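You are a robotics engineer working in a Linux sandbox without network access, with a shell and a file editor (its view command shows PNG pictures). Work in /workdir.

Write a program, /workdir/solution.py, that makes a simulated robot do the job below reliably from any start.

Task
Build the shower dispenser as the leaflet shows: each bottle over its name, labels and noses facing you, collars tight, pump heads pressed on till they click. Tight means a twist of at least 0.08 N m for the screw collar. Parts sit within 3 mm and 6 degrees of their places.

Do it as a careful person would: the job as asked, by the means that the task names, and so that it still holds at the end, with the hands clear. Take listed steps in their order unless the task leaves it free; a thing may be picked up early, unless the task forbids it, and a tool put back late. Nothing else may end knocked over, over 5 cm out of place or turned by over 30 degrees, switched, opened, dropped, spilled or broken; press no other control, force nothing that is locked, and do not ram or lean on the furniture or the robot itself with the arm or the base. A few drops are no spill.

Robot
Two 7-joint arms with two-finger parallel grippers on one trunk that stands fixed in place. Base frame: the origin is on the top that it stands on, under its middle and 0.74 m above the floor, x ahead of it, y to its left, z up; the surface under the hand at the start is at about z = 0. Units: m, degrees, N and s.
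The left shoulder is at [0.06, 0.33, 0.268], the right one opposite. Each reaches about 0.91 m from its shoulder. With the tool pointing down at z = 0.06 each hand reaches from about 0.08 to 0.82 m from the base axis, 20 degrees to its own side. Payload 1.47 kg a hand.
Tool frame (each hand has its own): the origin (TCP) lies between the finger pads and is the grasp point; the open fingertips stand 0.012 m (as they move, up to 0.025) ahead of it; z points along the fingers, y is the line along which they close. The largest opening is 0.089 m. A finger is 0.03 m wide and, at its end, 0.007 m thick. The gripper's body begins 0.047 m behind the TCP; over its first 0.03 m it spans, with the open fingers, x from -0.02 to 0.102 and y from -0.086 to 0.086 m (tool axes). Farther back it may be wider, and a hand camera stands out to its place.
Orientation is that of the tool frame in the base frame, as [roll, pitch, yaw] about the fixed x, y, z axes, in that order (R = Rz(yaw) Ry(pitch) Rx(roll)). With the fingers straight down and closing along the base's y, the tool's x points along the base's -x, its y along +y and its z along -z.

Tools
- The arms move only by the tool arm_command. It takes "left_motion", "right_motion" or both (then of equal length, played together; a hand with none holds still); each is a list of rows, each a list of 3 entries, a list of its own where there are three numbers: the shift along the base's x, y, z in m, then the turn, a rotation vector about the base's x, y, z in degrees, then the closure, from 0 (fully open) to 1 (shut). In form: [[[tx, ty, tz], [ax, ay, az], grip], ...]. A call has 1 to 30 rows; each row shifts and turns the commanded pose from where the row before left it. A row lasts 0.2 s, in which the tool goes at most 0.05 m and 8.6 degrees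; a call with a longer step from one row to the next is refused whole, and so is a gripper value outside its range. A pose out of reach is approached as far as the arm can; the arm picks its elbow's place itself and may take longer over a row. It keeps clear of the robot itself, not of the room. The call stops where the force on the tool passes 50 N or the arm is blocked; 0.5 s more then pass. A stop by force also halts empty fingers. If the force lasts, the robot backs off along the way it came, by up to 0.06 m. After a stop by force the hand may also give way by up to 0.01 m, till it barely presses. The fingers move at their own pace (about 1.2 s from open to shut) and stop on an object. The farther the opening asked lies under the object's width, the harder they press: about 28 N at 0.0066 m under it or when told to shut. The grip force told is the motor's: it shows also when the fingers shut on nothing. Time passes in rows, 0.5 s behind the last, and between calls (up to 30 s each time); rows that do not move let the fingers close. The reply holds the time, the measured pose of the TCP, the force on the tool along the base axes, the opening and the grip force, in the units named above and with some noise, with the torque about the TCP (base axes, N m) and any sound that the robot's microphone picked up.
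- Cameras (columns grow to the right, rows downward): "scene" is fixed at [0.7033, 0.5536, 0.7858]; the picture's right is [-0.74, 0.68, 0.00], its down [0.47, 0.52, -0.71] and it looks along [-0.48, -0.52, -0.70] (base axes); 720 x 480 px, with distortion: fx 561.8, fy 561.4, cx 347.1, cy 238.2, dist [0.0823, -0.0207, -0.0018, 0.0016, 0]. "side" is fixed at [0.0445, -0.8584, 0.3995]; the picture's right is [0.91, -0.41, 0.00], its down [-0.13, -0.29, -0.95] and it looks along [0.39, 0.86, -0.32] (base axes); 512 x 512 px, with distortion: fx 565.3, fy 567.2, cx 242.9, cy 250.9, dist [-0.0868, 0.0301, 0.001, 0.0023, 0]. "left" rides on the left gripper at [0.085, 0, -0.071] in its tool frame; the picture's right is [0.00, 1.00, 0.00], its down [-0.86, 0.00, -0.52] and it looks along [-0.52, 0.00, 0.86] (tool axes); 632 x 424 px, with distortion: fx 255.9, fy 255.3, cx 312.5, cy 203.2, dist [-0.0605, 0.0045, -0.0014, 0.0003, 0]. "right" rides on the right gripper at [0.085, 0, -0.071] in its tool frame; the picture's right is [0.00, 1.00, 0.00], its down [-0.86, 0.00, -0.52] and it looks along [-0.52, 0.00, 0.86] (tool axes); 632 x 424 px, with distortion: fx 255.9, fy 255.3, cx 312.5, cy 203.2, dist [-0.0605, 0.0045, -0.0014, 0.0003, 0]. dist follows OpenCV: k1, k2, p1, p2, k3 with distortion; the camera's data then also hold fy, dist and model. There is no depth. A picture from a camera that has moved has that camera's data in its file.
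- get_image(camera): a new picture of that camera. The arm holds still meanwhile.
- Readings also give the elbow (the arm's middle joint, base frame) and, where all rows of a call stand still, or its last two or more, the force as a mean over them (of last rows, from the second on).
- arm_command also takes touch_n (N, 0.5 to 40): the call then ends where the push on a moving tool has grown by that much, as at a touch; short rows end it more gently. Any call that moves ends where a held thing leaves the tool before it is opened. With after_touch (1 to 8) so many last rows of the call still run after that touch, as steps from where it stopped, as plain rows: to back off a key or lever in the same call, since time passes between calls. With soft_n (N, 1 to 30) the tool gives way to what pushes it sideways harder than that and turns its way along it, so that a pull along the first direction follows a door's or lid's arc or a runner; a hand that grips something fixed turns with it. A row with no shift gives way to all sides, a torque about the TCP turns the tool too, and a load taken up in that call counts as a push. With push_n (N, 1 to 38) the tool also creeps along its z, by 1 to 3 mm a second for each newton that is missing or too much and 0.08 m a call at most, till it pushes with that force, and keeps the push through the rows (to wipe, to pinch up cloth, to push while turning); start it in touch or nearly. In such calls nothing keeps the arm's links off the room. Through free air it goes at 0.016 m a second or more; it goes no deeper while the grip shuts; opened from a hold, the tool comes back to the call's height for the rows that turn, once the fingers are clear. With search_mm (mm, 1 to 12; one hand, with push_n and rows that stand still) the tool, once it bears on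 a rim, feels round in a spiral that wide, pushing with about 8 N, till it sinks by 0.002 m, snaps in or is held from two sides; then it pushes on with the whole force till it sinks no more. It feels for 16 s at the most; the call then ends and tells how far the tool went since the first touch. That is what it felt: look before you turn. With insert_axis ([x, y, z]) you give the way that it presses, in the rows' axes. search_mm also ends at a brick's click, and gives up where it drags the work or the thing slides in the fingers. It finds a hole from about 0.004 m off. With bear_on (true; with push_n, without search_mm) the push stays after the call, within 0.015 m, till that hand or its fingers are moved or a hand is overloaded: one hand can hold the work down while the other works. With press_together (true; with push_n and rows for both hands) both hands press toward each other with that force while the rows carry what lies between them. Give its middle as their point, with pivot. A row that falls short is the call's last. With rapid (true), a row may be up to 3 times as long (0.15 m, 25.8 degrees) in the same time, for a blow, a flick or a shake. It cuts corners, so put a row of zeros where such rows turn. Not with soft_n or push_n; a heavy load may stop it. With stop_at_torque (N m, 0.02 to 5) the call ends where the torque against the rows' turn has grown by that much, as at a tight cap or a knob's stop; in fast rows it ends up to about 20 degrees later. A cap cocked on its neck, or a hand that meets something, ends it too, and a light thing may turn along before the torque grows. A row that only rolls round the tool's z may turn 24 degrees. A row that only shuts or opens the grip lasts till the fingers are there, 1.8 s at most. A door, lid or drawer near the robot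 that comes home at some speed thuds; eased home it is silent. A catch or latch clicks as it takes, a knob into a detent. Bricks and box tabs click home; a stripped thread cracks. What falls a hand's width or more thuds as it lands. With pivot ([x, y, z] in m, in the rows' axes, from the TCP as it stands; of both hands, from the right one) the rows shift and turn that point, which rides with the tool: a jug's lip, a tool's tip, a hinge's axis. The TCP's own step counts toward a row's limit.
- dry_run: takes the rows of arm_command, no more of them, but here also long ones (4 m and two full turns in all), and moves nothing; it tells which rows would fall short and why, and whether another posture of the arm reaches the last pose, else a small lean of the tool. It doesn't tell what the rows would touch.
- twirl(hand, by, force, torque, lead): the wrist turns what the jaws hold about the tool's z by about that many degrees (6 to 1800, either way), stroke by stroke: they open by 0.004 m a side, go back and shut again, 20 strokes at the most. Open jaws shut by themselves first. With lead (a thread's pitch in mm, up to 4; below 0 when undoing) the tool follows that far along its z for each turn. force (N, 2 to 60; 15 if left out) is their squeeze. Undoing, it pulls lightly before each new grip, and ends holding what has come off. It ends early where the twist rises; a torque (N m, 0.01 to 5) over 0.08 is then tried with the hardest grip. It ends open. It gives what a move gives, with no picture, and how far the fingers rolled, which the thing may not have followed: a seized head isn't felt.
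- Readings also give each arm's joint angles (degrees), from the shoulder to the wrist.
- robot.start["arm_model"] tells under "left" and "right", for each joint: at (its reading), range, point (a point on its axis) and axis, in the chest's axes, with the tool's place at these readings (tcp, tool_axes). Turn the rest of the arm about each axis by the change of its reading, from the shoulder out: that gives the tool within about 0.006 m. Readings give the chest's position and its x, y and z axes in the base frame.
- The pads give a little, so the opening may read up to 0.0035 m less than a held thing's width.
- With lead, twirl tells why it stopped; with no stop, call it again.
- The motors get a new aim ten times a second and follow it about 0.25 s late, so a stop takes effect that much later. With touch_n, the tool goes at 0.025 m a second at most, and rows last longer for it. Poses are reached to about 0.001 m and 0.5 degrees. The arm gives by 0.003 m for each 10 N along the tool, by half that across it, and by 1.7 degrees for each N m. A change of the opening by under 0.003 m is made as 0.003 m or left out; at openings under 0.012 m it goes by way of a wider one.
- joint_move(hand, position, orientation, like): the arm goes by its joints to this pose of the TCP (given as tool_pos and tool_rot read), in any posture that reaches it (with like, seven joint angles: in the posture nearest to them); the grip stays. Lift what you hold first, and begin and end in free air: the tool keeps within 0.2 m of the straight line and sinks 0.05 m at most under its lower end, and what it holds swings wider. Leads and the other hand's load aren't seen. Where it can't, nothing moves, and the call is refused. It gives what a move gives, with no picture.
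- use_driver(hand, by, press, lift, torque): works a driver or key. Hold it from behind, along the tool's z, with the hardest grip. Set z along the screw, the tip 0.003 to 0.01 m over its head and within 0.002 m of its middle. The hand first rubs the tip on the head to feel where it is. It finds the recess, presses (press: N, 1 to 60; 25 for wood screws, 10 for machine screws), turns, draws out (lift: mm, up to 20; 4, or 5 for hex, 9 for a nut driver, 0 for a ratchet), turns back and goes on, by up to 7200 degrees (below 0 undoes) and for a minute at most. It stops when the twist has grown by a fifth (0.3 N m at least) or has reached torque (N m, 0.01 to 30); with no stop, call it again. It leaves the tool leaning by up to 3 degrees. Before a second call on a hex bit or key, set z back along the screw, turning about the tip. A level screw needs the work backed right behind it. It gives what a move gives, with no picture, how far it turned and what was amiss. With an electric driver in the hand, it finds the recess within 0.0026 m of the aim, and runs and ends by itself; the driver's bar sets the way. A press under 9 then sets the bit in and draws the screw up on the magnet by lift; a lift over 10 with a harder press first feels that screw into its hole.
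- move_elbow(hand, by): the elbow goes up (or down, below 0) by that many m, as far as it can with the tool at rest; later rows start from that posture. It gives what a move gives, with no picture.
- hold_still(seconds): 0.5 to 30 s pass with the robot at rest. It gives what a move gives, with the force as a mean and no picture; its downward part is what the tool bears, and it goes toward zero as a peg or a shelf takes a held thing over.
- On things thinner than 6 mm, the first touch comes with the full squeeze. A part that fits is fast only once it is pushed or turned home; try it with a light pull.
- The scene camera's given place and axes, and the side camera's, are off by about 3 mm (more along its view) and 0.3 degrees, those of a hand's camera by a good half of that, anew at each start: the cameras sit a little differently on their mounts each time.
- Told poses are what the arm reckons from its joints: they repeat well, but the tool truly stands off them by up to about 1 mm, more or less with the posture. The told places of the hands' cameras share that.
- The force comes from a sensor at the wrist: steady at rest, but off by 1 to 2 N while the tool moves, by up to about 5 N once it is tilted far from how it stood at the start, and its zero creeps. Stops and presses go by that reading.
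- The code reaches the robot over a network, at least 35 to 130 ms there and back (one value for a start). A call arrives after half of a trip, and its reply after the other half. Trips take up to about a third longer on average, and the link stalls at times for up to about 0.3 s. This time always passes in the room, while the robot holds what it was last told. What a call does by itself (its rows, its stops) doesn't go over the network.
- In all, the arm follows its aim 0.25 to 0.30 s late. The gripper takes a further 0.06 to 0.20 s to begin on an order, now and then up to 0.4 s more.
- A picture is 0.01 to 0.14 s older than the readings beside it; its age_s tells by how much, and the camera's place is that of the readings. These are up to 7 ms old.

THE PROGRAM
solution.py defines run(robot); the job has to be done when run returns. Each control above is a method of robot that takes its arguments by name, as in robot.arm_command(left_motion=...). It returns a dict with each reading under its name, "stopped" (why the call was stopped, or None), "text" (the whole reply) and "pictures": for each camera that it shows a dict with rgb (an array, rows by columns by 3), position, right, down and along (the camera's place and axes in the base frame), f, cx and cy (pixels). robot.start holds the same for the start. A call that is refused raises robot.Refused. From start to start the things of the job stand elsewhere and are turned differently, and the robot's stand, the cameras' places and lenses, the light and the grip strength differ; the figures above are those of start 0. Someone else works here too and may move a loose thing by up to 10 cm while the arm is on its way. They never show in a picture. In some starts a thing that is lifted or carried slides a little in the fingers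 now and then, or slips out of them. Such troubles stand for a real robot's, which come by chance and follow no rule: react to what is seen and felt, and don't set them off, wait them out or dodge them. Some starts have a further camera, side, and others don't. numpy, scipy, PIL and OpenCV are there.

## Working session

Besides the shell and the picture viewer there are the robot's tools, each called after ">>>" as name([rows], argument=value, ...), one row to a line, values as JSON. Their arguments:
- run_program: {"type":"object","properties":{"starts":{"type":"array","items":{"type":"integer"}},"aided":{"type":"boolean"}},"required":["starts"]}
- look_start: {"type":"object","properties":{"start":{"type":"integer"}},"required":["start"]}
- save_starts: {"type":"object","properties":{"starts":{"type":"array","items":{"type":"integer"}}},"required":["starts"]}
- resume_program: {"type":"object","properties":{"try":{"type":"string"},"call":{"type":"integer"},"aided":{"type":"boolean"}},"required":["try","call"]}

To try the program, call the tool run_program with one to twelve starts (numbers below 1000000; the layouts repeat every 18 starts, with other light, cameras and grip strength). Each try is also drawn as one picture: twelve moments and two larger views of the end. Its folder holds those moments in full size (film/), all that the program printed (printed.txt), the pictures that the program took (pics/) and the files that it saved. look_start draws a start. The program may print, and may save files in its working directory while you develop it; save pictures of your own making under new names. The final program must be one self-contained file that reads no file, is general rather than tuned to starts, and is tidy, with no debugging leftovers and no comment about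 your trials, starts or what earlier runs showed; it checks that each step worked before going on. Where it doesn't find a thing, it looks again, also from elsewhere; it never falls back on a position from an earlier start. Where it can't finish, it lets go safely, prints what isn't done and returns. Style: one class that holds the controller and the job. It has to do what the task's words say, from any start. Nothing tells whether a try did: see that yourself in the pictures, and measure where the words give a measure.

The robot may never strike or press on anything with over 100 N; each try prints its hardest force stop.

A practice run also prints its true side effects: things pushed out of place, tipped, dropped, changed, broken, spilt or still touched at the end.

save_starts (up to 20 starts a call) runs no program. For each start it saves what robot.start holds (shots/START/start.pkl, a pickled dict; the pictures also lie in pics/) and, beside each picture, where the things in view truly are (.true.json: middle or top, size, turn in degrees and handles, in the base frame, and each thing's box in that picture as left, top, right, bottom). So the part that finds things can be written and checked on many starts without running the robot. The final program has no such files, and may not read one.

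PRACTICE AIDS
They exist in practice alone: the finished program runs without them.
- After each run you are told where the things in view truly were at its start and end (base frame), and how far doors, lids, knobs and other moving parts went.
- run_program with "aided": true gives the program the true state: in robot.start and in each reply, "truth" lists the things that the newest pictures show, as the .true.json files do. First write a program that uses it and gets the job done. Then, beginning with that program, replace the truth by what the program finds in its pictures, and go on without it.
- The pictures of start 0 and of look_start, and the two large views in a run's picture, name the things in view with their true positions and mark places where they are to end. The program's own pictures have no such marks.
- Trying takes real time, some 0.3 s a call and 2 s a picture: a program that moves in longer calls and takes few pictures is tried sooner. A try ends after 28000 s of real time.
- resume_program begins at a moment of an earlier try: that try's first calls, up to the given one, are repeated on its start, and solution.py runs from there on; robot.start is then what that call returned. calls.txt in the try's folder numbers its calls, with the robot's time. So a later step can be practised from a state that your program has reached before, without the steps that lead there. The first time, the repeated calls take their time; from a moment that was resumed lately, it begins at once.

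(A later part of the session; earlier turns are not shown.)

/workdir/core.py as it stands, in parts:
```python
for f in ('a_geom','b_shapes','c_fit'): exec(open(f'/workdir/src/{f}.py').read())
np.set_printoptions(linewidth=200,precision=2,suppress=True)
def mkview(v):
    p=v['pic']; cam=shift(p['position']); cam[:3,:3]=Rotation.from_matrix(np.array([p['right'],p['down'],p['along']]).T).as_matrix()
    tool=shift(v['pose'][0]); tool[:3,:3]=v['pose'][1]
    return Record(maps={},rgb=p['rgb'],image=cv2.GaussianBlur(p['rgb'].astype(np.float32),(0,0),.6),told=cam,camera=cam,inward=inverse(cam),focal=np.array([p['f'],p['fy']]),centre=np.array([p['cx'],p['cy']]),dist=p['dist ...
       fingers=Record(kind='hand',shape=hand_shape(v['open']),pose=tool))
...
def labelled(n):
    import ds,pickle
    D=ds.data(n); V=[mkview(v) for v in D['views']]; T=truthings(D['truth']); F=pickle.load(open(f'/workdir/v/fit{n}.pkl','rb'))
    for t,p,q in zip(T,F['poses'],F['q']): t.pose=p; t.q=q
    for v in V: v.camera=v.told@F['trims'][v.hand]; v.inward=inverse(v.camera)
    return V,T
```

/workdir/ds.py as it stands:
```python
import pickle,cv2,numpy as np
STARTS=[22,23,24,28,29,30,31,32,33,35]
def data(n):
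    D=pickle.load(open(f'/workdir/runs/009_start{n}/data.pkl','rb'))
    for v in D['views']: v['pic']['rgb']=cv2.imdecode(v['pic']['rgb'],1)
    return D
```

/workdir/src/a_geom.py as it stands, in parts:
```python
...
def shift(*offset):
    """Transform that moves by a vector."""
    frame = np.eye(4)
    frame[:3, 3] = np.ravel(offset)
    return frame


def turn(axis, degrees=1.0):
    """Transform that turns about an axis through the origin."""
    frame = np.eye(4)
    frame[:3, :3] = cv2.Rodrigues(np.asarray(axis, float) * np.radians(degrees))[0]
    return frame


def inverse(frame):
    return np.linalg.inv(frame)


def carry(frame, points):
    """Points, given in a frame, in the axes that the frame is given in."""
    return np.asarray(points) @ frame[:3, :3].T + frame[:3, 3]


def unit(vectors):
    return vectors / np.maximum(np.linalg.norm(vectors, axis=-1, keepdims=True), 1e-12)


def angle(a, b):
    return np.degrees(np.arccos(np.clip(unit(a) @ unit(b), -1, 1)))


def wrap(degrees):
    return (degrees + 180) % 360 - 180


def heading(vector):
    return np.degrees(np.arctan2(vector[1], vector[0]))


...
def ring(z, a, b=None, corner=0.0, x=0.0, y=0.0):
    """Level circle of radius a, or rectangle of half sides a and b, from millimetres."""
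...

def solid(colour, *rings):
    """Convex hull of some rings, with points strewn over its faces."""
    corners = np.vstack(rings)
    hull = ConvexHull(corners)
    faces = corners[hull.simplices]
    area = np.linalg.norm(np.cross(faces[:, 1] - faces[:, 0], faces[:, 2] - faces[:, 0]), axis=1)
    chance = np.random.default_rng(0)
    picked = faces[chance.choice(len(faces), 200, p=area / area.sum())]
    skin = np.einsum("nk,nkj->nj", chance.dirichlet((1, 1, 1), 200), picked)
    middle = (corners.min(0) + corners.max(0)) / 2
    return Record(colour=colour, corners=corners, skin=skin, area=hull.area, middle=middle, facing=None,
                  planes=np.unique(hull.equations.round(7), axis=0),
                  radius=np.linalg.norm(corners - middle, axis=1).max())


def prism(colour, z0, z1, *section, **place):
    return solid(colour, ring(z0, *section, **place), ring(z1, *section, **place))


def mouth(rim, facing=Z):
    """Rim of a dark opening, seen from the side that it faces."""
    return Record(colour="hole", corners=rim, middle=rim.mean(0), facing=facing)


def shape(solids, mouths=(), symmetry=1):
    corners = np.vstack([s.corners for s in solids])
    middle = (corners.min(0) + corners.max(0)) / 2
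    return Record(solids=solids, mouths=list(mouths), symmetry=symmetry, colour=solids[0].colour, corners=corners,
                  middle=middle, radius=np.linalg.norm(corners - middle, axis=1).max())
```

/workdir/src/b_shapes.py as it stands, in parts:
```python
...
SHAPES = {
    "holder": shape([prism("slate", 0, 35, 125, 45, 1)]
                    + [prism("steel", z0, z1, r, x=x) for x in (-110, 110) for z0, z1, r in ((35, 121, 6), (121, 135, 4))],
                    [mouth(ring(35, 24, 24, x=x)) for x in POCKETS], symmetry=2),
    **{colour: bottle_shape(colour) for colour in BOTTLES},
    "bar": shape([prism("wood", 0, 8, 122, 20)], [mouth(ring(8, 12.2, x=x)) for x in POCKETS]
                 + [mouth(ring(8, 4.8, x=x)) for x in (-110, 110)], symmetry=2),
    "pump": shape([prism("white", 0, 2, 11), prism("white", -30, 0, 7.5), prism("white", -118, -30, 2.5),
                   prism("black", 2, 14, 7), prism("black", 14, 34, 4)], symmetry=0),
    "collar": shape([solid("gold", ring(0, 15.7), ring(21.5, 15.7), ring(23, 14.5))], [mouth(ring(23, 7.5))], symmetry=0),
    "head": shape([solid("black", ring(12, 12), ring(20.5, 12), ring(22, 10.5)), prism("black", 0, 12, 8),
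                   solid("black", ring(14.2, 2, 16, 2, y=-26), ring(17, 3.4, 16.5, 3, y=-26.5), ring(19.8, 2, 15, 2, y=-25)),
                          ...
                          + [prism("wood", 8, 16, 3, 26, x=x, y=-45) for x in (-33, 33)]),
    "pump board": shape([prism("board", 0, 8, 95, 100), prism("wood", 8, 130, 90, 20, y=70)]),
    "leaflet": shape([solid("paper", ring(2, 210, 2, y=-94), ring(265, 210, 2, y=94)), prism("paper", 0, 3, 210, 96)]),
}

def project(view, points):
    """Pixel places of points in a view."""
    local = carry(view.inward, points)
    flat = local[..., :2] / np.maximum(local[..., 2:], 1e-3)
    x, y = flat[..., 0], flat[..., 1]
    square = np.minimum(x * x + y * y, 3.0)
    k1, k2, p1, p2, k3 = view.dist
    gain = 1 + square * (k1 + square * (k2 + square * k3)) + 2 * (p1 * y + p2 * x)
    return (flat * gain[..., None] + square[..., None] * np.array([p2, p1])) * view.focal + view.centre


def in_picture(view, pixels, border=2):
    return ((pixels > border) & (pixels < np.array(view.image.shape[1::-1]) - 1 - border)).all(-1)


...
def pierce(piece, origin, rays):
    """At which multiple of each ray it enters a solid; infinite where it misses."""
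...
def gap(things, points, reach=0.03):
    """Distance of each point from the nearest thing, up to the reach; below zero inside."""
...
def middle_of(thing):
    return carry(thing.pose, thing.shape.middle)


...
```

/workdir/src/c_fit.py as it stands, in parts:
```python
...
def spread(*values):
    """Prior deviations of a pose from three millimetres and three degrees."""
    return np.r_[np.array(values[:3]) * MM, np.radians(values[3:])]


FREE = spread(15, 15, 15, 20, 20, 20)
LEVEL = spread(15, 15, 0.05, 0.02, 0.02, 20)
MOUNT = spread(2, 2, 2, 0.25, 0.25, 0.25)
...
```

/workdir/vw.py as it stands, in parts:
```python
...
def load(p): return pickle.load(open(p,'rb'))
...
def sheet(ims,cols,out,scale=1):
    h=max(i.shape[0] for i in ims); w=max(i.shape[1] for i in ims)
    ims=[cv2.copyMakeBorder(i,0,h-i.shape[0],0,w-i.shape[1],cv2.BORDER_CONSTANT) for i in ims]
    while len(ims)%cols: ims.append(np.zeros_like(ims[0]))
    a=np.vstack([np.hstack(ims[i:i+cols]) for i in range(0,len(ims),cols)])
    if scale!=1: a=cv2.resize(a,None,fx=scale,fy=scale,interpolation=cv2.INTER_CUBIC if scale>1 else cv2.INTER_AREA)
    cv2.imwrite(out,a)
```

View /workdir/v/a.png

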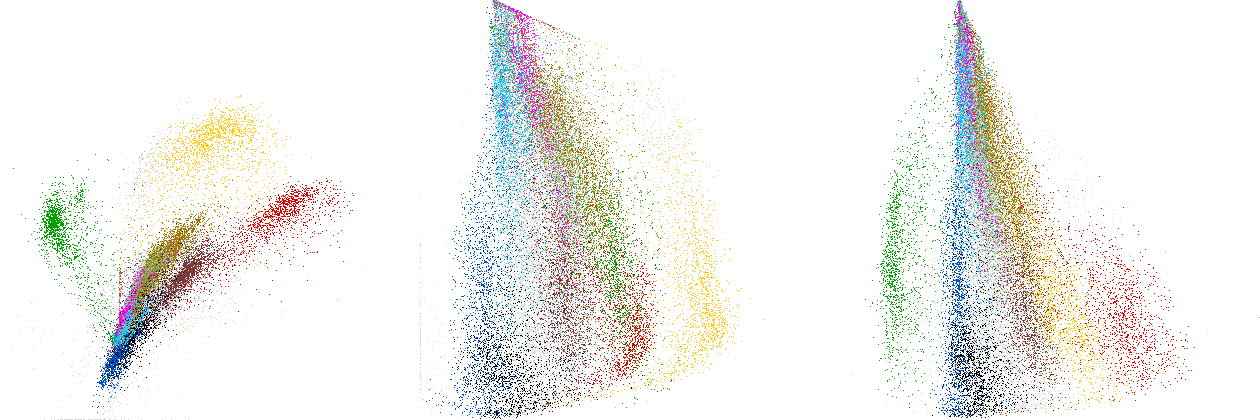

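```bash
cd /workdir; cat > train.py <<'E'
import pickle,numpy as np,sys
from scipy.optimize import minimize
np.set_printoptions(linewidth=200,precision=2,suppress=True)
O=pickle.load(open('v/px.pkl','rb')); rng=np.random.default_rng(0)
M=dict(rack='wood',white='white',paper='white',steel='skip',table='rest',other='rest')
C=['rest','green','cream','brown','gold','black','slate','wood','board','white']
def feat(c):
    s=c.sum(1)+45; a,b,l=10*(c[:,0]-c[:,1])/s,10*(c[:,1]-c[:,2])/s,np.sqrt(c.mean(1)/64)-1.3
    return np.c_[np.ones(len(a)),a,b,l,a*a,b*b,l*l,a*b,a*l,b*l]
for norm in (0,1,2):
    Xs,Ys,W=[],[],[]
    for k in {o[1] for o in O}:
        if M.get(k)=='skip': continue
        c=np.vstack([o[3]*([1,1,1] if norm==0 else np.array([190,172,138.])/o[4]*(o[4].mean()/166.7 if norm==1 else 1)) for o in O if o[1]==k]); N=dict(table=9000,other=1500,paper=1500,white=1000,rack=1500,wood=1500).get(k,3000)
        c=c[rng.choice(len(c),N)]*np.exp(rng.normal(0,.01,(N,3))+rng.normal(0,.05,(N,1))); Xs.append(feat(c)); Ys+=[C.index(M.get(k,k))]*N
    F=np.vstack(Xs); Y=np.array(Ys); H=np.eye(len(C))[Y]
    def f(w):
        w=w.reshape(10,-1); z=F@np.c_[np.zeros(10),w]; z-=z.max(1,keepdims=True); p=np.exp(z); p/=p.sum(1,keepdims=True); py=p[np.arange(len(Y)),Y]
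        return -np.log(py+.01).sum()+.05*(w*w).sum(),((F.T@((p-H)*(py/(py+.01))[:,None]))[:,1:]+.1*w).ravel()
    r=minimize(f,np.zeros(90),jac=True,method='L-BFGS-B',options=dict(maxiter=600)); w=r.x.reshape(10,-1); z=F@np.c_[np.zeros(10),w]; p=np.exp(z-z.max(1,keepdims=True)); p/=p.sum(1,keepdims=True)
    print(norm,round(r.fun),'own',np.array([p[Y==i,i].mean() for i in range(len(C))]),'rest',p[Y==0].mean(0))
    if norm==0:
        open('v/colours.txt','w').write('COLOURS = {\n'+''.join(f'    "{k}": ({", ".join(f"{x:.1f}" for x in w[:,i])}),\n' for i,k in enumerate(C[1:]))+'}\n')
E
python train.py; cat v/colours.txt
```

```text
0 26371 own [0.65 0.91 0.32 0.84 0.92 0.56 0.59 0.36 0.77 0.39] rest [0.65 0.   0.11 0.01 0.02 0.02 0.01 0.12 0.02 0.04]
1 25590 own [0.67 0.92 0.3  0.85 0.93 0.56 0.61 0.44 0.8  0.37] rest [0.67 0.   0.11 0.01 0.02 0.03 0.01 0.1  0.02 0.03]
2 24459 own [0.7  0.92 0.3  0.86 0.91 0.57 0.6  0.51 0.82 0.39] rest [0.7  0.   0.11 0.01 0.01 0.03 0.01 0.08 0.02 0.04]
COLOURS = {
    "green": (-1.2, -13.8, -1.1, 6.0, -1.7, 3.6, -8.1, -3.6, -15.6, -6.4),
    "cream": (-3.2, -3.0, 6.6, 10.4, -3.9, -6.5, -4.0, 5.1, -8.4, -9.0),
    "brown": (-6.3, 15.8, -13.9, 7.9, -0.8, -0.4, -2.8, 2.6, 7.5, -13.9),
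    "gold": (-10.1, -1.9, -2.9, -0.6, -0.5, 7.8, -0.2, 2.2, -12.1, 12.0),
    "black": (2.4, 1.7, -11.6, -8.0, -3.7, -0.8, -6.3, 4.4, 1.4, -9.0),
    "slate": (3.9, -1.6, -14.3, -3.4, -2.2, -2.9, -3.3, 8.8, 2.4, -9.2),
    "wood": (-5.0, 9.3, -8.7, 10.9, -4.7, 3.9, -3.5, 5.3, -8.1, 3.4),
    "board": (-3.7, 11.8, -3.6, -0.1, -8.4, -21.8, -7.0, 23.7, 5.9, -11.8),
    "white": (1.7, -4.2, 5.0, 2.8, 2.0, -24.5, -3.0, 7.7, 5.3, -14.3),
}
```

```bash
cd /workdir; (cat v/colours.txt; cat <<'E'


def colour_maps(image):
    """For each colour of the job, how likely each pixel is to have it."""
    total = image.sum(2) + 45
    a, b = 10 * (image[..., 0] - image[..., 1]) / total, 10 * (image[..., 1] - image[..., 2]) / total
    c = np.sqrt(image.mean(2) / 64) - 1.3
    terms = np.stack([np.ones_like(a), a, b, c, a * a, b * b, c * c, a * b, a * c, b * c], -1)
    odds = np.exp(np.minimum(terms @ np.array(list(COLOURS.values()), np.float32).T, 40))
    odds /= 1 + odds.sum(2, keepdims=True)
    return {name: np.ascontiguousarray(odds[..., index]) for index, name in enumerate(COLOURS)}


E
) > src/b_colour.py; sed -i "s/('a_geom','b_shapes','c_fit')/('a_geom','b_colour','b_shapes','c_fit')/" core.py
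cat > /tmp/a.py <<'E'
import ds,vw
from core import *
ims=[]
for n,i in ((22,1),(28,3),(29,1),(30,0),(31,4),(33,3)):
    V,T=labelled(n); v=V[i]; m=colour_maps(v.image)
    a=v.rgb[:300,100:540,::-1]; b=(np.dstack([m['black']+m['slate'],m['cream']*1.6,m['wood']]).clip(0,1)*255).astype(np.uint8)[:300,100:540]
    ims+=[a[::-1,::-1].copy(),b[::-1,::-1].copy()]
vw.sheet(ims,4,'v/a.png',.75)
E
python /tmp/a.py
```

```text
(no output)
```

View /workdir/v/a.png

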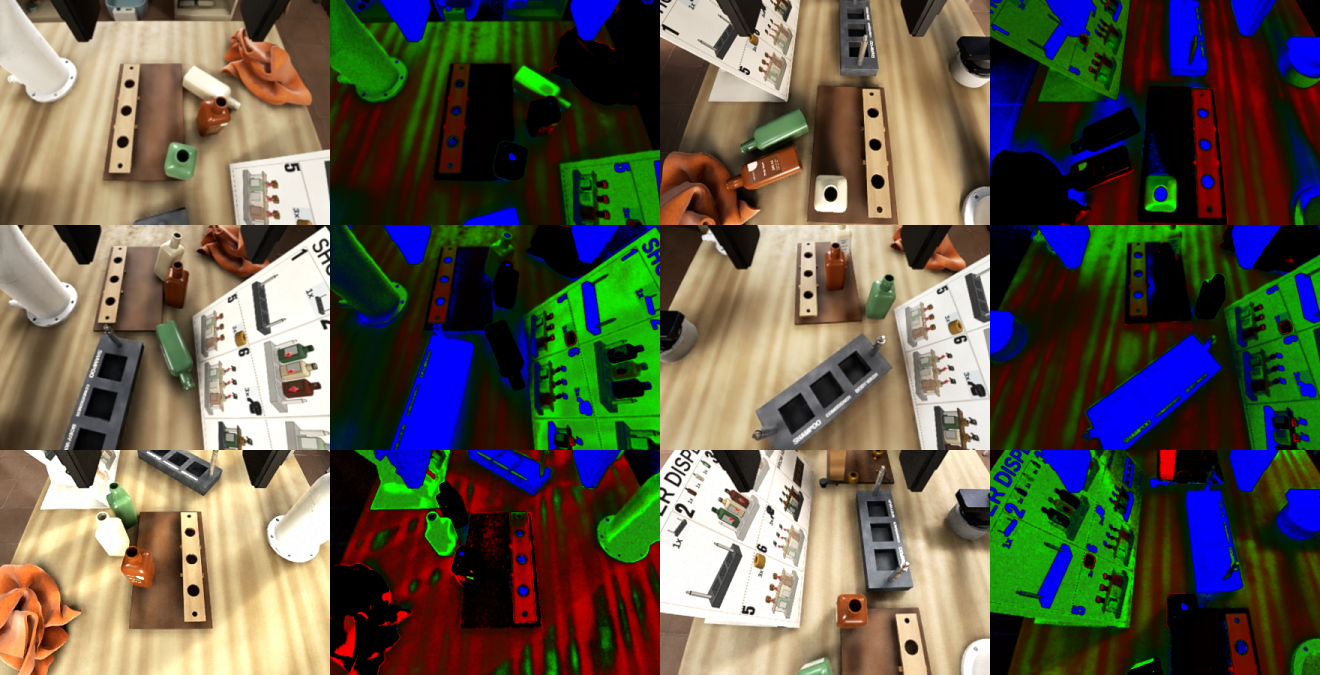

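```bash
cd /workdir; python - <<'E'
s=open('src/a_geom.py').read()
old=s[s.index("def solid(colour"):s.index("def prism(")]
new='''def solid(colour, *rings):
    """Convex hull of some rings."""
    corners = np.vstack(rings)
    hull = ConvexHull(corners)
    middle = (corners.min(0) + corners.max(0)) / 2
    return Record(colour=colour, corners=corners, middle=middle, faces=corners[hull.simplices], area=hull.area,
                  planes=np.unique(hull.equations.round(7), axis=0),
                  radius=np.linalg.norm(corners - middle, axis=1).max())


def strew(piece, count):
    """Points spread over a solid's faces."""
    chance = np.random.default_rng(0)
    faces = piece.faces
    area = np.linalg.norm(np.cross(faces[:, 1] - faces[:, 0], faces[:, 2] - faces[:, 0]), axis=1)
    picked = faces[np.searchsorted(np.cumsum(area), (np.arange(count) + 0.5) / count * area.sum())]
    return np.einsum("nk,nkj->nj", chance.dirichlet((1, 1, 1), count), picked)


'''
s=s.replace(old,new)
open('src/a_geom.py','w').write(s)
s=open('src/b_shapes.py').read()
s=s.replace('''[prism("white", 0, 2, 11), prism("white", -30, 0, 7.5), prism("white", -118, -30, 2.5),
                   prism("black", 2, 14, 7), prism("black", 14, 34, 4)]''','''[prism("black", 2, 14, 7), prism("black", 14, 33.5, 4), prism("white", 0, 2, 11),
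                   prism("white", -30, 0, 7.5), prism("white", -118, -30, 2.5)]''')
s=s.replace('''[mouth(ring(23, 7.5))], symmetry=0)''','''
                    [mouth(ring(23, 7.5)), mouth(ring(0, 12), -Z)], symmetry=0)''').replace("14.5))], \n","14.5))],\n")
s=s.replace('''prism("board", 0, 8, 95, 100), prism("wood", 8, 130, 90, 20, y=70)]),''','''prism("board", 0, 8, 95, 100), prism("wood", 120, 130, 90, 20, y=70)]
                        + [prism("wood", 8, 120, 5, 20, x=x, y=70) for x in (-85, 85)]),''')
s=s.replace('''solid("paper", ring(2, 210, 2, y=-94), ring(265, 210, 2, y=94)), prism("paper", 0, 3, 210, 96)]),''','''solid("white", ring(2, 210, 2, y=-94), ring(265, 210, 2, y=94)), prism("white", 0, 3, 210, 96)]),
    "column": shape([prism("white", 0, 15, 64), prism("white", 15, 330, 52)]),
    "mast": shape([prism("white", 0, 45, 48), prism("black", 45, 130, 56), prism("black", 130, 800, 28)]),''')
open('src/b_shapes.py','w').write(s)
E
cat > src/c_search.py <<'E'
def new_thing(kind, pose):
    return Record(kind=kind, shape=SHAPES[kind], pose=pose)


def hide(view, things):
    """Notes in a view how far off the known things are, and which colour they show."""
    rows, columns = view.image.shape[:2]
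    pixels = np.stack(np.meshgrid(np.arange(1.5, columns, 4), np.arange(1.5, rows, 4)), -1)
    lens = np.vstack([np.c_[np.diag(view.focal), view.centre], Z])
    flat = cv2.undistortPoints(pixels.reshape(-1, 1, 2), lens, view.dist).reshape(-1, 2)
    rays = np.c_[flat, np.ones(len(flat))]
    depth, colour = np.full(len(rays), np.inf), np.full(len(rays), "", "U8")
    for thing in things + [view.fingers]:
        frame = inverse(view.inward @ thing.pose)
        for piece in thing.shape.solids:
            hit = pierce(piece, frame[:3, 3], rays @ frame[:3, :3].T)
            colour[hit < depth] = "print" if thing.kind == "leaflet" else piece.colour
            depth = np.minimum(depth, hit)
    view.depth, view.shown = depth.reshape(pixels.shape[:2]), colour.reshape(pixels.shape[:2])
    view.limits = {}


def likeness(view, colour, points):
    """How likely the picture shows a colour at each point, and whether it can tell there at all."""
    if colour not in view.limits:
        alike = np.isin(view.shown, (colour, "print") + LOOK_ALIKE.get(colour, ()))
        view.limits[colour] = ndimage.minimum_filter(np.where(alike, 0, view.depth + 0.012), 2)
    pixels = project(view, points)
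    seen = in_picture(view, pixels)
    column, row = (np.where(seen, pixels[..., axis] + 0.5, 0).astype(int) for axis in (0, 1))
    depth = points @ view.inward[2, :3] + view.inward[2, 3]
    return view.maps[colour][row, column], seen & (depth > 0.02) & (depth < view.limits[colour][row // 4, column // 4])


def hints(kind, views, count):
    """The places over the table where the views agree best on a patch of a thing's colour."""
    form, cell = SHAPES[kind], 0.006
    heights = (form.solids[0].middle[2],) if kind in FLAT else (0.015, 0.03, 0.05, 0.075, 0.14)
    grid = np.stack(np.meshgrid(*(np.arange(*span, cell) for span in TABLE), heights, indexing="ij"), -1)
    votes, voters = np.zeros(grid.shape[:3]), np.full(grid.shape[:3], 0.7)
    for view in views:
        value, seen = likeness(view, form.colour, grid)
        votes += np.where(seen, np.sqrt(value), 0)
        voters += seen
    agreed = (votes / voters) ** 2
    width = np.ptp(form.solids[0].corners, axis=0)[:2].min() / cell
    patch = (ndimage.gaussian_filter(agreed, (width / 4, width / 4, 0))
             - 0.8 * ndimage.gaussian_filter(agreed, (width, width, 0)))
    places = []
    for _ in range(count):
        place = grid[np.unravel_index(np.argmax(patch), patch.shape)]
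        places.append(place)
        patch[np.linalg.norm((grid - place) * (1, 1, 0.5), axis=-1) < 0.015 + 0.4 * width * cell] = -1
    return places


def probes(form, margin):
    """For each colour of a shape: points just inside it and just outside it, and their normals."""
    total = sum(np.sqrt(piece.area) for piece in form.solids)
    groups = []
    for piece in (p for p in form.solids if p.colour in COLOURS):
        skin = strew(piece, int(90 * np.sqrt(piece.area) / total))
        normals = unit(np.exp((skin @ piece.planes[:, :3].T + piece.planes[:, 3]) / margin) @ piece.planes[:, :3])
        bare = gap([Record(shape=form, pose=np.eye(4))], skin + margin * normals) > 0.3 * margin
        groups.append((piece.colour, (skin - 0.001 * normals)[bare], (skin + margin * normals)[bare], normals[bare]))
    for hole in form.mouths:
        spots = (hole.corners[::6] + 2 * hole.middle) / 3
        groups.append(("black", spots, spots, np.tile(hole.facing, (len(spots), 1))))
    return {colour: [np.vstack([g[i] for g in groups if g[0] == colour]) for i in (1, 2, 3)]
            for colour in {g[0] for g in groups}}


def swarm(kind, place, views):
    """Poses near a place at which a thing covers its colour in the views and no more than that."""
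    form, chance, count = SHAPES[kind], np.random.default_rng(1), 900
    groups = probes(form, 0.004 + 0.06 * form.radius)
    turns = Rotation.from_rotvec(np.outer(chance.uniform(0, 2 * np.pi, count), Z)).as_matrix()
    if kind not in FLAT:
        turns[count // 5:] = Rotation.random(count - count // 5, chance).as_matrix()
    free = np.array([1, 1, kind not in FLAT])
    origins = place - turns @ form.solids[0].middle + chance.normal(0, 0.15 * form.radius, (count, 3)) * free
    kept = (np.zeros((0, 3, 3)), np.zeros((0, 3)), np.zeros(0))
    for fineness in 0.8 ** np.arange(9):
        origins[:, 2] -= np.minimum((turns[:, 2] @ form.corners.T).min(1) + origins[:, 2], 0)
        sums = np.zeros((4, len(turns)))
        for colour, group in groups.items():
            inner, outer, normals = ((turns @ points.T).transpose(0, 2, 1) for points in group)
            inner, outer = inner + origins[:, None], outer + origins[:, None]
            for view in views:
                facing = (normals * unit(view.camera[:3, 3] - inner)).sum(-1)
                for row, points, counts in ((0, inner, facing > -0.2), (2, outer, abs(facing) < 0.4)):
                    value, seen = likeness(view, colour, points)
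                    sums[row] += (np.where(seen, value, 0.2) * counts).sum(1)
                    sums[row + 1] += counts.sum(1)
        scores = sums[0] / (sums[1] + 1) - 0.7 * sums[2] / (sums[3] + 1)
        turns, origins, scores = (np.concatenate(pair) for pair in zip(kept, (turns, origins, scores)))
        leaders = distinct(form, turns, origins, scores, int(6 + 24 * fineness ** 2))
        kept = (turns[leaders], origins[leaders], scores[leaders])
        parents = np.repeat(leaders, 200 // len(leaders))
        spins = chance.normal(0, 0.3 * fineness, (len(parents), 3)) * (Z if kind in FLAT else 1)
        middles = origins[parents] + turns[parents] @ form.solids[0].middle
        turns = Rotation.from_rotvec(spins).as_matrix() @ turns[parents]
        origins = middles - turns @ form.solids[0].middle
        origins += chance.normal(0, 0.13 * form.radius * fineness, origins.shape) * free
    return [(score, shift(origin) @ turn(Rotation.from_matrix(axes).as_rotvec(degrees=True)))
            for axes, origin, score in zip(*kept)]


def distinct(form, turns, origins, scores, count):
    """Indices of the best poses that differ clearly from all better ones."""
    chosen, scores = [], scores.copy()
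    while len(chosen) < count and np.isfinite(scores.max()):
        best = np.argmax(scores)
        chosen.append(best)
        relative = turns[best].T @ turns
        about = np.arctan2(relative[:, 1, 0], relative[:, 0, 0])
        scores[(relative[:, 2, 2] > 0.95) & (np.cos(about * form.symmetry) > np.cos(0.35 * form.symmetry))
               & (np.linalg.norm(origins - origins[best], axis=1) < 0.4 * form.radius)] = -np.inf
    return np.array(chosen)


def views_of(place, views, count=6):
    """The nearest views that have a place in the picture."""
    showing = [v for v in views if in_picture(v, project(v, place), 10) and carry(v.inward, place)[2] > 0.02]
    return sorted(showing, key=lambda v: np.linalg.norm(v.camera[:3, 3] - place))[:count]


def search(kind, views, known, count):
    """Things of a kind that the views show apart from the known things, the surest first."""
    for view in views:
        hide(view, known)
    found = []
    for place in hints(kind, views, count):
        near = views_of(place, views)
        poses = swarm(kind, place, near) if len(near) > 1 else []
        for score, pose in (p for p in poses[:4] if p[0] > max(0.6 * poses[0][0], 0.03)):
            thing = new_thing(kind, pose)
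            thing.quality = fit([thing], near, known, [LEVEL if kind in FLAT else FREE], (7, 5, 4, 3, 2, 2))[0]
            thing.score = score
            found.append(thing)
    apart = []
    for thing in sorted(found, key=lambda t: -t.quality):
        if (gap(apart, carry(thing.pose, thing.shape.solids[0].middle[None])) > 0.005).all():
            apart.append(thing)
    return apart


E
python - <<'E'
s=open('/workdir/src/b_shapes.py').read()
s=s.replace('''

def project(view''','''FLAT = ("holder", "bottle board", "pump board", "leaflet")
LOOK_ALIKE = {"black": ("slate", "steel"), "slate": ("black",), "cream": ("white", "wood"), "white": ("cream",)}
TABLE = ((0.06, 0.76), (-0.62, 0.62))


def project(view''',1)
open('/workdir/src/b_shapes.py','w').write(s)
s=open('/workdir/core.py').read()
s=s.replace("'c_fit')","'c_fit','c_search')").replace("dist=p['dist']","dist=np.array(p['dist'],float)")
open('/workdir/core.py','w').write(s)
E
cat > det.py <<'E'
import ds,sys,time
from core import *
def err(t,T):
    c=[o for o in T if o.kind==t.kind]; o=min(c,key=lambda o:np.linalg.norm(middle_of(o)-middle_of(t)))
    rel=inverse(o.pose)@t.pose; sy=t.shape.symmetry
    return np.linalg.norm(middle_of(o)-middle_of(t))*1e3, max(angle(rel[:3,2],Z),abs(wrap(heading(rel[:3,0])*sy))/max(sy,1))
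kinds=sys.argv[1].split(',')
for n in map(int,sys.argv[2:]):
    V,T=labelled(n); V=V[:10]
    for v in V: v.maps=colour_maps(v.image); v.camera=v.told; v.inward=inverse(v.told)
    known=[new_thing('column',shift(.06,y,0)) for y in(-.33,.33)]+[new_thing('mast',shift(.04,0,0))]; line=''
    for kind,need,cnt in (('leaflet',1,2),('holder',1,2),('pump board',1,3),('bottle board',1,3),('green',1,2),('brown',1,4),('bar',1,6),('cream',1,6),('pump',3,0),('collar',3,7),('head',3,7)):
        if cnt and (kind in kinds or kinds==['all']):
            t0=time.time(); F=search(kind,V,known,cnt); line+=f' |{kind[:5]} {time.time()-t0:.0f}s'
            for t in F[:need+1]:
                e=err(t,T); line+=f" {t.quality*100:.0f}"+('' if e[0]<5 and e[1]<12 else f'({e[0]:.0f},{e[1]:.0f})' if e[0]<30 else 'x')
        known+=[t for t in T if t.kind==kind]
    print(n,line,flush=True)
E
export OMP_NUM_THREADS=1 OPENBLAS_NUM_THREADS=1; python det.py all 22 23 24 28 29 & python det.py all 30 31 32 33 35; wait
```

```text
30  |leafl 1s 7x 7x |holde 1s 24 |pump  2s 13x 12x |bottl 1s 20x 14x |green 1s 40(6,1) |brown 2s 38(7,1) 20x |bar 3s 15x 13x |cream 3s 21(6,3) 9x |colla 3s 43(6,9) 35(8,6) 20x 16x |head 3s 24(29,161) 22(28,144) 12x 10x
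22  |leafl 1s 13x 11x |holde 1s 32 |pump  2s 37 7x |bottl 1s 9x 7x |green 1s 51 |brown 2s 54 20x |bar 3s 24(21,170) 16x |cream 3s 32 5x |colla 4s 60(6,1) 48(7,8) 38(5,75) 22x |head 3s 55(7,6) 55(7,6) 28(24,98) 26(7,155)
31  |leafl 1s 5x 5x |holde 1s 32 |pump  2s 41 15x |bottl 1s 23x |green 1s 47 |brown 2s 52 23x |bar 3s 14x 12x |cream 3s 15(18,14) 9x |colla 4s 45 39(2,77) 29(4,148) 24x |head 3s 49 40(24,99) 38(10,180) 26x
23  |leafl 1s 7x 5x |holde 1s 36 |pump  2s 37 17x |bottl 2s 36 17x |green 1s 50 |brown 2s 54 19x |bar 3s 11x 11x |cream 3s 26 10x |colla 4s 42 35(7,169) 28(3,38) 26x |head 3s 35(7,168) 32 32 26x
32  |leafl 1s 10x 7x |holde 1s 25 |pump  2s 25 11x |bottl 2s 25 15x |green 1s 41 |brown 2s 47(5,5) 21x |bar 3s 17x 14(28,145) |cream 3s 12(9,169) 6x |colla 4s 25 23(4,74) 21(2,84) 20x |head 3s 24(25,128) 24x 23x 22(10,174)
24  |leafl 1s 17x 8x |holde 1s 37 |pump  2s 35 13x |bottl 2s 19x 14x |green 1s 55 |brown 2s 59 19x |bar 3s 18x 13x |cream 3s 20 5x |colla 4s 51 35(13,130) 32(6,111) 21x |head 4s 40(8,84) 37(4,20) 37 26x
33  |leafl 1s 6x 6x |holde 1s 36 |pump  2s 29 9x |bottl 2s 29 14x |green 1s 54 |brown 2s 53 19x |bar 3s 27x 23x |cream 3s 12(14,168) 9x |colla 4s 44(5,9) 31(3,12) 23x 14x |head 3s 39(3,18) 36(6,3) 29(6,8) 21(11,131)
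28  |leafl 1s 15(7,1) 5x |holde 1s 20 |pump  2s 26 13x |bottl 2s 28 12x |green 1s 40 |brown 2s 36 27x |bar 3s 25x 18x |cream 3s 21 12x |colla 3s 29(6,77) 27(3,109) 20x 19x |head 4s 27x 14x 13(18,50) 13(23,116)
35  |leafl 1s 8(24,179) 7x |holde 1s 32 |pump  2s 25 9x |bottl 2s 20 |green 1s 34(6,3) |brown 2s 32(8,4) 20x |bar 3s 14x 12x |cream 3s 21 8x |colla 4s 36(7,75) 34(3,79) 29(3,87) 18x |head 3s 31x 26(5,15) 24(4,17) 24x
29  |leafl 1s 19(2,180) 6x |holde 1s 34 |pump  2s 31 8x |bottl 1s 11x 11x |green 1s 51 |brown 2s 45 17x |bar 3s 29(3,170) 24(16,122) |cream 3s 25 7x |colla 4s 37 34(3,64) 28x 20x |head 3s 39 37 32 22(1,142)
```

```bash
cd /workdir; python - <<'E'
s=open('src/c_search.py').read()
a=s.index("        sums = np.zeros((4, len(turns)))"); b=s.index("        turns, origins, scores = (np.concatenate")
s=s[:a]+"        scores = rate(groups, turns, origins, views)\n"+s[b:]
s=s.replace('''def swarm(kind''','''def rate(groups, turns, origins, views):
    """For many poses, how well a thing covers its colours in the views and no more than that."""
    sums = np.zeros((4, len(turns)))
    for colour, group in groups.items():
        inner, outer, normals = ((turns @ points.T).transpose(0, 2, 1) for points in group)
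        inner, outer = inner + origins[:, None], outer + origins[:, None]
        for view in views:
            facing = (normals * unit(view.camera[:3, 3] - inner)).sum(-1)
            for row, points, counts in ((0, inner, facing > -0.2), (2, outer, abs(facing) < 0.4)):
                value, seen = likeness(view, colour, points)
                sums[row] += (value * (seen & counts)).sum(1)
                sums[row + 1] += (counts * np.where(seen, 1, 0.25)).sum(1)
    return sums[0] / (sums[1] + 1) - 0.7 * sums[2] / (sums[3] + 1)


def swarm(kind''')
s=s.replace('"""Poses near a place at which a thing covers its colour in the views and no more than that."""','"""The best rated poses of a thing near a place."""')
s=s.replace("heights = (form.solids[0].middle[2],) if","heights = (0.02,) if")
open('src/c_search.py','w').write(s)
s=open('src/b_colour.py').read()
s=s.replace('''    return {name: np.ascontiguousarray(odds[..., index]) for index, name in enumerate(COLOURS)}''','''    maps = {name: np.ascontiguousarray(odds[..., index]) for index, name in enumerate(COLOURS)}
    maps["white"] += maps["cream"]
    maps["black"] = maps["slate"] = maps["black"] + maps["slate"]
    return maps''')
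open('src/b_colour.py','w').write(s)
s=open('det.py').read()
s=s.replace("; v.camera=v.told; v.inward=inverse(v.told)","")
s=s.replace("            for t in F[:need+1]:","""            if len(kinds)<5 and kinds!=['all']:
                for t in T:
                    if t.kind==kind:
                        near=views_of(middle_of(t),V); H=np.array(hints(kind,V,cnt))
                        line+=f" [true {rate(probes(t.shape,.004+.06*t.shape.radius),t.pose[None,:3,:3],t.pose[None,:3,3],near)[0]*100:.0f} q{fit([Record(**vars(t))],near,known,[LEVEL],(2,2))[0]*100:.0f} n{len(near)} hint {np.linalg.norm((H-middle_of(t))[:,:2],axis=1).min()*1e3:.0f}] s{F[0].score*100 if F else 0:.0f}"
            for t in F[:need+1]:""")
open('det.py','w').write(s)
E
cat > d2.sh <<'E'
export OMP_NUM_THREADS=1 OPENBLAS_NUM_THREADS=1; python ${2:-det.py} "$1" 22 23 24 28 29 & python ${2:-det.py} "$1" 30 31 32 33 35; wait
E
sh d2.sh "leaflet,pump board,bottle board,cream"
```

```text
30  |leafl 1s [true 13 q33 n6 hint 41] s22 8x 6x |pump  2s [true 29 q44 n6 hint 487] s30 15x 12x |bottl 2s [true 35 q45 n6 hint 92] s35 19x 16x |cream 3s [true 19 q30 n6 hint 10] s21 31 6x
22  |leafl 1s [true 26 q54 n6 hint 77] s33 27 8x |pump  2s [true 39 q51 n6 hint 48] s39 19(17,0) 7x |bottl 1s [true 48 q36 n6 hint 448] s49 11x 8x |cream 3s [true 24 q33 n6 hint 5] s22 34 6x
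31  |leafl 1s [true 18 q44 n6 hint 147] s29 11x 8x |pump  2s [true 38 q44 n6 hint 38] s41 18(16,0) 7x |bottl 1s [true 19 q30 n6 hint 701] s43 19x 12x |cream 3s [true 18 q34 n6 hint 7] s22 35 8x
23  |leafl 1s [true 26 q42 n6 hint 130] s28 16x 6x |pump  2s [true 41 q48 n6 hint 39] s40 18(16,0) 11x |bottl 2s [true 43 q39 n6 hint 56] s45 20(17,0) 14x |cream 3s [true 20 q26 n6 hint 13] s21 26 11x
32  |leafl 1s [true 22 q37 n6 hint 54] s28 10(23,12) 9x |pump  2s [true 41 q35 n6 hint 29] s38 13(17,0) 8x |bottl 1s [true 36 q30 n6 hint 47] s44 17(16,0) 11x |cream 3s [true 17 q25 n6 hint 13] s17 25 6x
24  |leafl 1s [true 22 q49 n6 hint 85] s34 9(29,10) 7x |pump  2s [true 43 q46 n6 hint 32] s38 19(17,0) 11x |bottl 2s [true 41 q44 n6 hint 80] s41 18x 14x |cream 3s [true 17 q24 n6 hint 10] s17 25 6x
33  |leafl 1s [true 28 q46 n6 hint 7] s33 8x 7x |pump  2s [true 33 q40 n6 hint 35] s35 18(16,0) 7x |bottl 1s [true 43 q33 n6 hint 43] s47 19(19,0) 14x |cream 3s [true 14 q28 n6 hint 5] s18 13(13,163) 7x
28  |leafl 1s [true 27 q43 n6 hint 36] s28 9(27,17) 7x |pump  2s [true 40 q44 n6 hint 29] s40 19(16,0) 12x |bottl 2s [true 44 q45 n6 hint 60] s40 18(16,1) 9x |cream 3s [true 17 q29 n6 hint 73] s18 15x 9x
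35  |leafl 1s [true 23 q33 n6 hint 148] s27 10x 9x |pump  2s [true 36 q39 n6 hint 34] s34 18(17,0) 8x |bottl 2s [true 34 q33 n6 hint 71] s35 19(17,0) 15x |cream 3s [true 21 q36 n6 hint 9] s23 36 11x
29  |leafl 1s [true 30 q49 n6 hint 39] s37 35x 7x |pump  2s [true 38 q45 n6 hint 38] s36 21(16,0) 12x |bottl 1s [true 28 q23 n6 hint 723] s37 12x 3x |cream 3s [true 13 q27 n6 hint 15] s14 14(17,176) 10x
```

```bash
cd /workdir; python - <<'E'
s=open('src/a_geom.py').read()
s=s.replace('''def strew(piece, count):
    """Points spread over a solid's faces."""''','''def strew(piece, count):
    """Points spread over a solid's faces, most of them near its edges."""''').replace("chance.dirichlet((1, 1, 1), count)","chance.dirichlet((0.3, 0.3, 0.3), count)")
open('src/a_geom.py','w').write(s)
s=open('src/c_search.py').read()
a=s.index("def swarm("); b=s.index("        scores = rate(")
s=s[:a]+'''def resting_turns(kind, chance, count):
    """Random ways for a thing to stand or lie, and a few ways to lean."""
    hull = ConvexHull(SHAPES[kind].corners)
    faces = hull.points[hull.simplices]
    area = np.linalg.norm(np.cross(faces[:, 1] - faces[:, 0], faces[:, 2] - faces[:, 0]), axis=1)
    below = hull.equations[chance.choice(len(area), count, p=area / area.sum()), :3]
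    below[-count // 4:] = unit(below[-count // 4:] + chance.normal(0, 0.5, (count // 4, 3)))
    below[:count if kind in FLAT else count // 4] = -Z
    tip = unit(np.cross(below, -Z) + 1e-9 * X) * np.arccos(np.clip(-below[:, 2:], -1, 1))
    return (Rotation.from_rotvec(np.outer(chance.uniform(0, 2 * np.pi, count), Z)) * Rotation.from_rotvec(tip)).as_matrix()


def ground(place, things):
    """Height of what lies under a place."""
    drops = [place[2]]
    for thing in things:
        frame = inverse(thing.pose)
        drops += [pierce(piece, carry(frame, place), -frame[None, :3, 2])[0] for piece in thing.shape.solids]
    return place[2] - min(drops)


def swarm(kind, place, views, known):
    """The best rated poses of a thing that rests near a place."""
    form, chance, count = SHAPES[kind], np.random.default_rng(1), 1000
    groups = probes(form, 0.003 + 0.06 * form.radius)
    floor = 0 if kind in FLAT else ground(place, known)
    free = np.array([1, 1, kind not in FLAT])
    turns = resting_turns(kind, chance, count)
    origins = place - turns @ form.solids[0].middle + chance.normal(0, 0.2 * form.radius, (count, 3))
    origins[:, 2] = floor - (turns[:, 2] @ form.corners.T).min(1)
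    kept = (np.zeros((0, 3, 3)), np.zeros((0, 3)), np.zeros(0))
    for fineness in 0.8 ** np.arange(10):
        lowest = (turns[:, 2] @ form.corners.T).min(1) + origins[:, 2]
        origins[:, 2] += np.clip(lowest, max(floor - 0.035, 0), floor + 0.01) - lowest
'''+s[b:]
s=s.replace("swarm(kind, place, near)","swarm(kind, place, near, known)").replace("for p in poses[:4] if p[0] > max(0.6","for p in poses if p[0] > max(0.65")
s=s.replace("[LEVEL if kind in FLAT else FREE], (7, 5, 4, 3, 2, 2))[0]","[LEVEL if kind in FLAT else FREE],\n                                (16, 12, 9, 6, 4, 3, 2) if kind in FLAT else (7, 5, 4, 3, 2, 2))[0]")
open('src/c_search.py','w').write(s)
s=open('src/c_fit.py').read()
s=s.replace("LEVEL = spread(15, 15,","LEVEL = spread(30, 30,")
open('src/c_fit.py','w').write(s)
s=open('det.py').read()
s=s.replace("('leaflet',1,2),('holder',1,2),('pump board',1,3),('bottle board',1,3)","('leaflet',1,3),('holder',1,2),('pump board',1,7),('bottle board',1,7)").replace("if len(kinds)<5 and kinds!=['all']:","if kinds[-1]=='t':")
open('det.py','w').write(s)
E
sh d2.sh all
```

```text
30  |leafl 2s 32 14x |holde 1s 48 22x |pump  5s 44 17x |bottl 4s 43 20x |green 1s 54 18x |brown 2s 53x 23x |bar 4s 27x 18x |cream 4s 31 5x |colla 4s 48(1,172) 45(1,175) 34(4,166) 23x |head 4s 31(26,162) 29(28,161) 23(24,148) 18x
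22  |leafl 2s 50 31x |holde 1s 51 |pump  5s 50 14x |bottl 4s 36 14x |green 1s 61x 24x |brown 3s 58 23x |bar 4s 22x 12x |cream 4s 34 12x |colla 4s 53(1,175) 49 39(2,167) 25x |head 4s 72 70 52 11x
31  |leafl 2s 35(3,180) 22x |holde 1s 47 |pump  4s 43 18x |bottl 4s 23x 21x |green 1s 63 |brown 2s 68 24x |bar 4s 17x 15x |cream 3s 35 12x |colla 4s 51 45 38(3,166) 25x |head 3s 62 62 48(11,180) 10x
23  |leafl 2s 40 19x |holde 1s 51 |pump  4s 47 18x |bottl 4s 42 17x |green 1s 52 |brown 2s 54 21x |bar 3s 12x 10x |cream 4s 26 8x |colla 5s 41 40 32(2,161) 29x |head 4s 45(3,75) 41 41 22x
24  |leafl 2s 48 27x |holde 1s 54 24x |pump  4s 46 16x |bottl 4s 45(1,180) 19x |green 1s 66x |brown 2s 61 22x |bar 3s 7x 7x |cream 4s 25 5x |colla 4s 44(1,165) 42(5,157) 40(3,163) 25x |head 4s 55 52 46(6,81) 27x
32  |leafl 2s 36 13x |holde 1s 43 |pump  5s 34 12x |bottl 4s 34 15x |green 1s 59 |brown 2s 53 24x |bar 3s 21x 11x |cream 4s 25 7x |colla 4s 33(2,159) 30(1,165) 28(3,166) 21x |head 4s 43 38 35(28,99) 15x
28  |leafl 2s 30(3,180) 18x |holde 1s 42 |pump  4s 43 16x |bottl 4s 41 19x |green 1s 55 |brown 2s 48 28x |bar 4s 29x 12x |cream 3s 14x 12x |colla 4s 50 41(2,104) 35(2,103) 23x |head 4s 43 38(3,14) 38x 24(4,27)
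33  |leafl 2s 31x 15x |holde 1s 54 |pump  5s 39 11x |bottl 4s 36 15x |green 1s 58 |brown 3s 59 23x |bar 3s 29x 26x |cream 3s 29 7x |colla 5s 42 37(2,75) 33(2,163) 19x |head 4s 66 59 51 25(18,79)
35  |leafl 2s 10x 10x |holde 1s 52 |pump  4s 39 8x |bottl 4s 33 24x |green 1s 55 |brown 2s 49 20x |bar 3s 17x 11x |cream 4s 36 12x |colla 4s 51(4,172) 41(2,166) 41(2,167) 29x |head 4s 68 55(6,179) 53 20x
29  |leafl 2s 47 18x |holde 1s 48 |pump  5s 41 9x |bottl 4s 13x 11x |green 1s 57 |brown 2s 47 23x |bar 4s 33 20(26,160) |cream 4s 27 6x |colla 5s 48 32(2,156) 30x 18x |head 4s 62 59 55 21x
```

```bash
cd /workdir; python - <<'E'
s=open('src/c_search.py').read()
s=s.replace("(np.cos(about * form.symmetry) > np.cos(0.35 * form.symmetry))","(np.cos(about * form.symmetry) >= np.cos(0.35 * form.symmetry))")
a=s.index("def hints("); b=s.index("def probes(")
s=s[:a]+'''def hints(views, colour, width, heights, count):
    """The places over the table where the views agree best on a patch of some colour and width."""
    cell = 0.006
    grid = np.stack(np.meshgrid(*(np.arange(*span, cell) for span in TABLE), heights, indexing="ij"), -1)
    votes, voters = np.zeros(grid.shape[:3]), np.full(grid.shape[:3], 0.7)
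    for view in views:
        value, seen = likeness(view, colour, grid)
        votes += np.where(seen, np.sqrt(value), 0)
        voters += seen
    agreed = (votes / voters) ** 2
    blur = np.array([width, width, 0]) / cell
    patch = ndimage.gaussian_filter(agreed, blur / 4) - ndimage.gaussian_filter(agreed, blur * 0.8)
    places = []
    for _ in range(count):
        place = grid[np.unravel_index(np.argmax(patch), patch.shape)]
        places.append(place)
        patch[np.linalg.norm((grid - place) * (1, 1, 0.5), axis=-1) < 0.015 + 0.4 * width] = -1
    return places


'''+s[b:]
s=s.replace("def search(kind, views, known, count):","def search(kind, views, known, places=None):")
s=s.replace("    for place in hints(kind, views, count):\n","    for place in places or [place for sign in SIGNS[kind] for place in hints(views, *sign)]:\n")
s=s.replace("    return (Rotation.from_rotvec(np.outer(chance.uniform(0, 2 * np.pi, count), Z)) * Rotation.from_rotvec(tip)).as_matrix()",
"""    yaws = np.radians(chance.normal(-90, 15, count) if kind == "leaflet" else chance.uniform(0, 360, count))
    return (Rotation.from_rotvec(np.outer(yaws, Z)) * Rotation.from_rotvec(tip)).as_matrix()""")
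s=s.replace("floor = 0 if kind in FLAT else ground(place, known)","floor = 0 if kind in FLAT else ground(place + 0.004 * Z, known)")
open('src/c_search.py','w').write(s)
s=open('src/b_shapes.py').read()
s=s.replace('''TABLE = (''','''LOW, ANY = (0.02,), (0.015, 0.03, 0.05, 0.075, 0.14)
SIGNS = {
    "leaflet": [("white", 0.15, (0.03, 0.08), 4)], "holder": [("slate", 0.09, LOW, 2)],
    "pump board": [("board", 0.14, LOW, 5)], "bottle board": [("board", 0.1, LOW, 5)],
    "bar": [("black", 0.024, (0.01, 0.022), 8)], "green": [("green", 0.046, ANY, 2)], "brown": [("brown", 0.046, ANY, 4)],
    "cream": [("cream", 0.046, ANY, 6), ("black", 0.017, (0.14,), 2)], "pump": [("black", 0.014, ANY, 6)],
    "collar": [("gold", 0.032, ANY, 7)], "head": [("black", 0.024, ANY, 7)],
}
TABLE = (''')
open('src/b_shapes.py','w').write(s)
s=open('det.py').read()
s=s.replace("search(kind,V,known,cnt)","search(kind,V,known)").replace("hints(kind,V,cnt)","[p for g in SIGNS[kind] for p in hints(V,*g)]")
s=s.replace("('bottle board',1,7),","").replace("('cream',1,6)","('bottle board',1,7),('cream',1,6)").replace("if e[0]<30 else 'x')","if e[0]<60 else 'x')")
open('det.py','w').write(s)
E
sh d2.sh all
```

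```text
22  |leafl 2s 50 16x |holde 1s 51 |pump  3s 51 14x |green 1s 60(37,179) |brown 2s 58 25x |bar 5s 31(2,170) 27(14,134) |bottl 3s 53 14x |cream 5s 34 12(39,140) |colla 4s 54(2,173) 52 50 28x |head 4s 72 70 52 15x
30  |leafl 3s 36 9(34,12) |holde 1s 49 |pump  4s 17x 16x |green 1s 54 18x |brown 2s 54 24x |bar 5s 30(4,168) 19(29,155) |bottl 3s 55 18x |cream 5s 31 7x |colla 4s 62 57 41 27x |head 4s 31(26,162) 29x 29(28,161) 23(24,148)
31  |leafl 2s 43 22x |holde 1s 47 |pump  3s 43 14x |green 1s 63 |brown 2s 67 |bar 5s 28(5,168) 10x |bottl 3s 20x 15x |cream 5s 35 15x |colla 5s 55 51 45 31x |head 4s 62 62 48(11,180) 24x
23  |leafl 2s 40 22x |holde 1s 51 |pump  3s 47 18x |green 1s 52 |brown 2s 54 19x |bar 5s 26(17,171) 17x |bottl 4s 52 |cream 5s 27 8(47,133) |colla 4s 42 41 38(4,167) 30x |head 4s 45(3,75) 41 41 31x
32  |leafl 2s 34 15x |holde 1s 43 |pump  3s 34 12x |green 1s 59 |brown 2s 54 24x |bar 6s 32 12(53,42) |bottl 3s 42 15x |cream 5s 25 7x |colla 5s 46 45 41 26x |head 4s 43 38 35(28,99) 21x
24  |leafl 2s 48 23x |holde 1s 54 |pump  3s 46 19x |green 1s 64 |brown 2s 61 22x |bar 5s 34 15(50,155) |bottl 3s 60 17x |cream 5s 25 7x |colla 5s 59 49(4,12) 48 28x |head 5s 55 52 46(6,81) 43x
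33  |leafl 3s 44 20(41,0) |holde 1s 54 |pump  3s 40 13x |green 2s 57 |brown 3s 58 22x |bar 6s 29x 24x |bottl 4s 51 14x |cream 5s 29 7x |colla 5s 50 45 42 28(43,115) |head 5s 66 59 51 25(18,79)
28  |leafl 3s 42 11x |holde 1s 42 |pump  4s 43 16x |green 2s 55 |brown 3s 48 28x |bar 6s 40 22(51,128) |bottl 4s 56 21x |cream 5s 26x 16x |colla 5s 49 44(1,174) 42(2,179) 31x |head 5s 43 38(3,14) 38x 24(4,27)
35  |leafl 3s 18x 16(43,1) |holde 1s 52 |pump  4s 39 8x |green 2s 54 |brown 3s 49 21x |bar 6s 30 11(18,92) |bottl 4s 42 16x |cream 6s 36 12x |colla 5s 58 53 52(3,97) 30x |head 5s 68 55(6,179) 53 30x
29  |leafl 3s 49 19(41,0) |holde 1s 48 |pump  3s 46 9x |green 2s 56 |brown 3s 47 23(55,115) |bar 6s 33 20(32,92) |bottl 4s 34 16x |cream 6s 27 7x |colla 5s 49 48 46 29(60,100) |head 5s 62 59 55 35x
```

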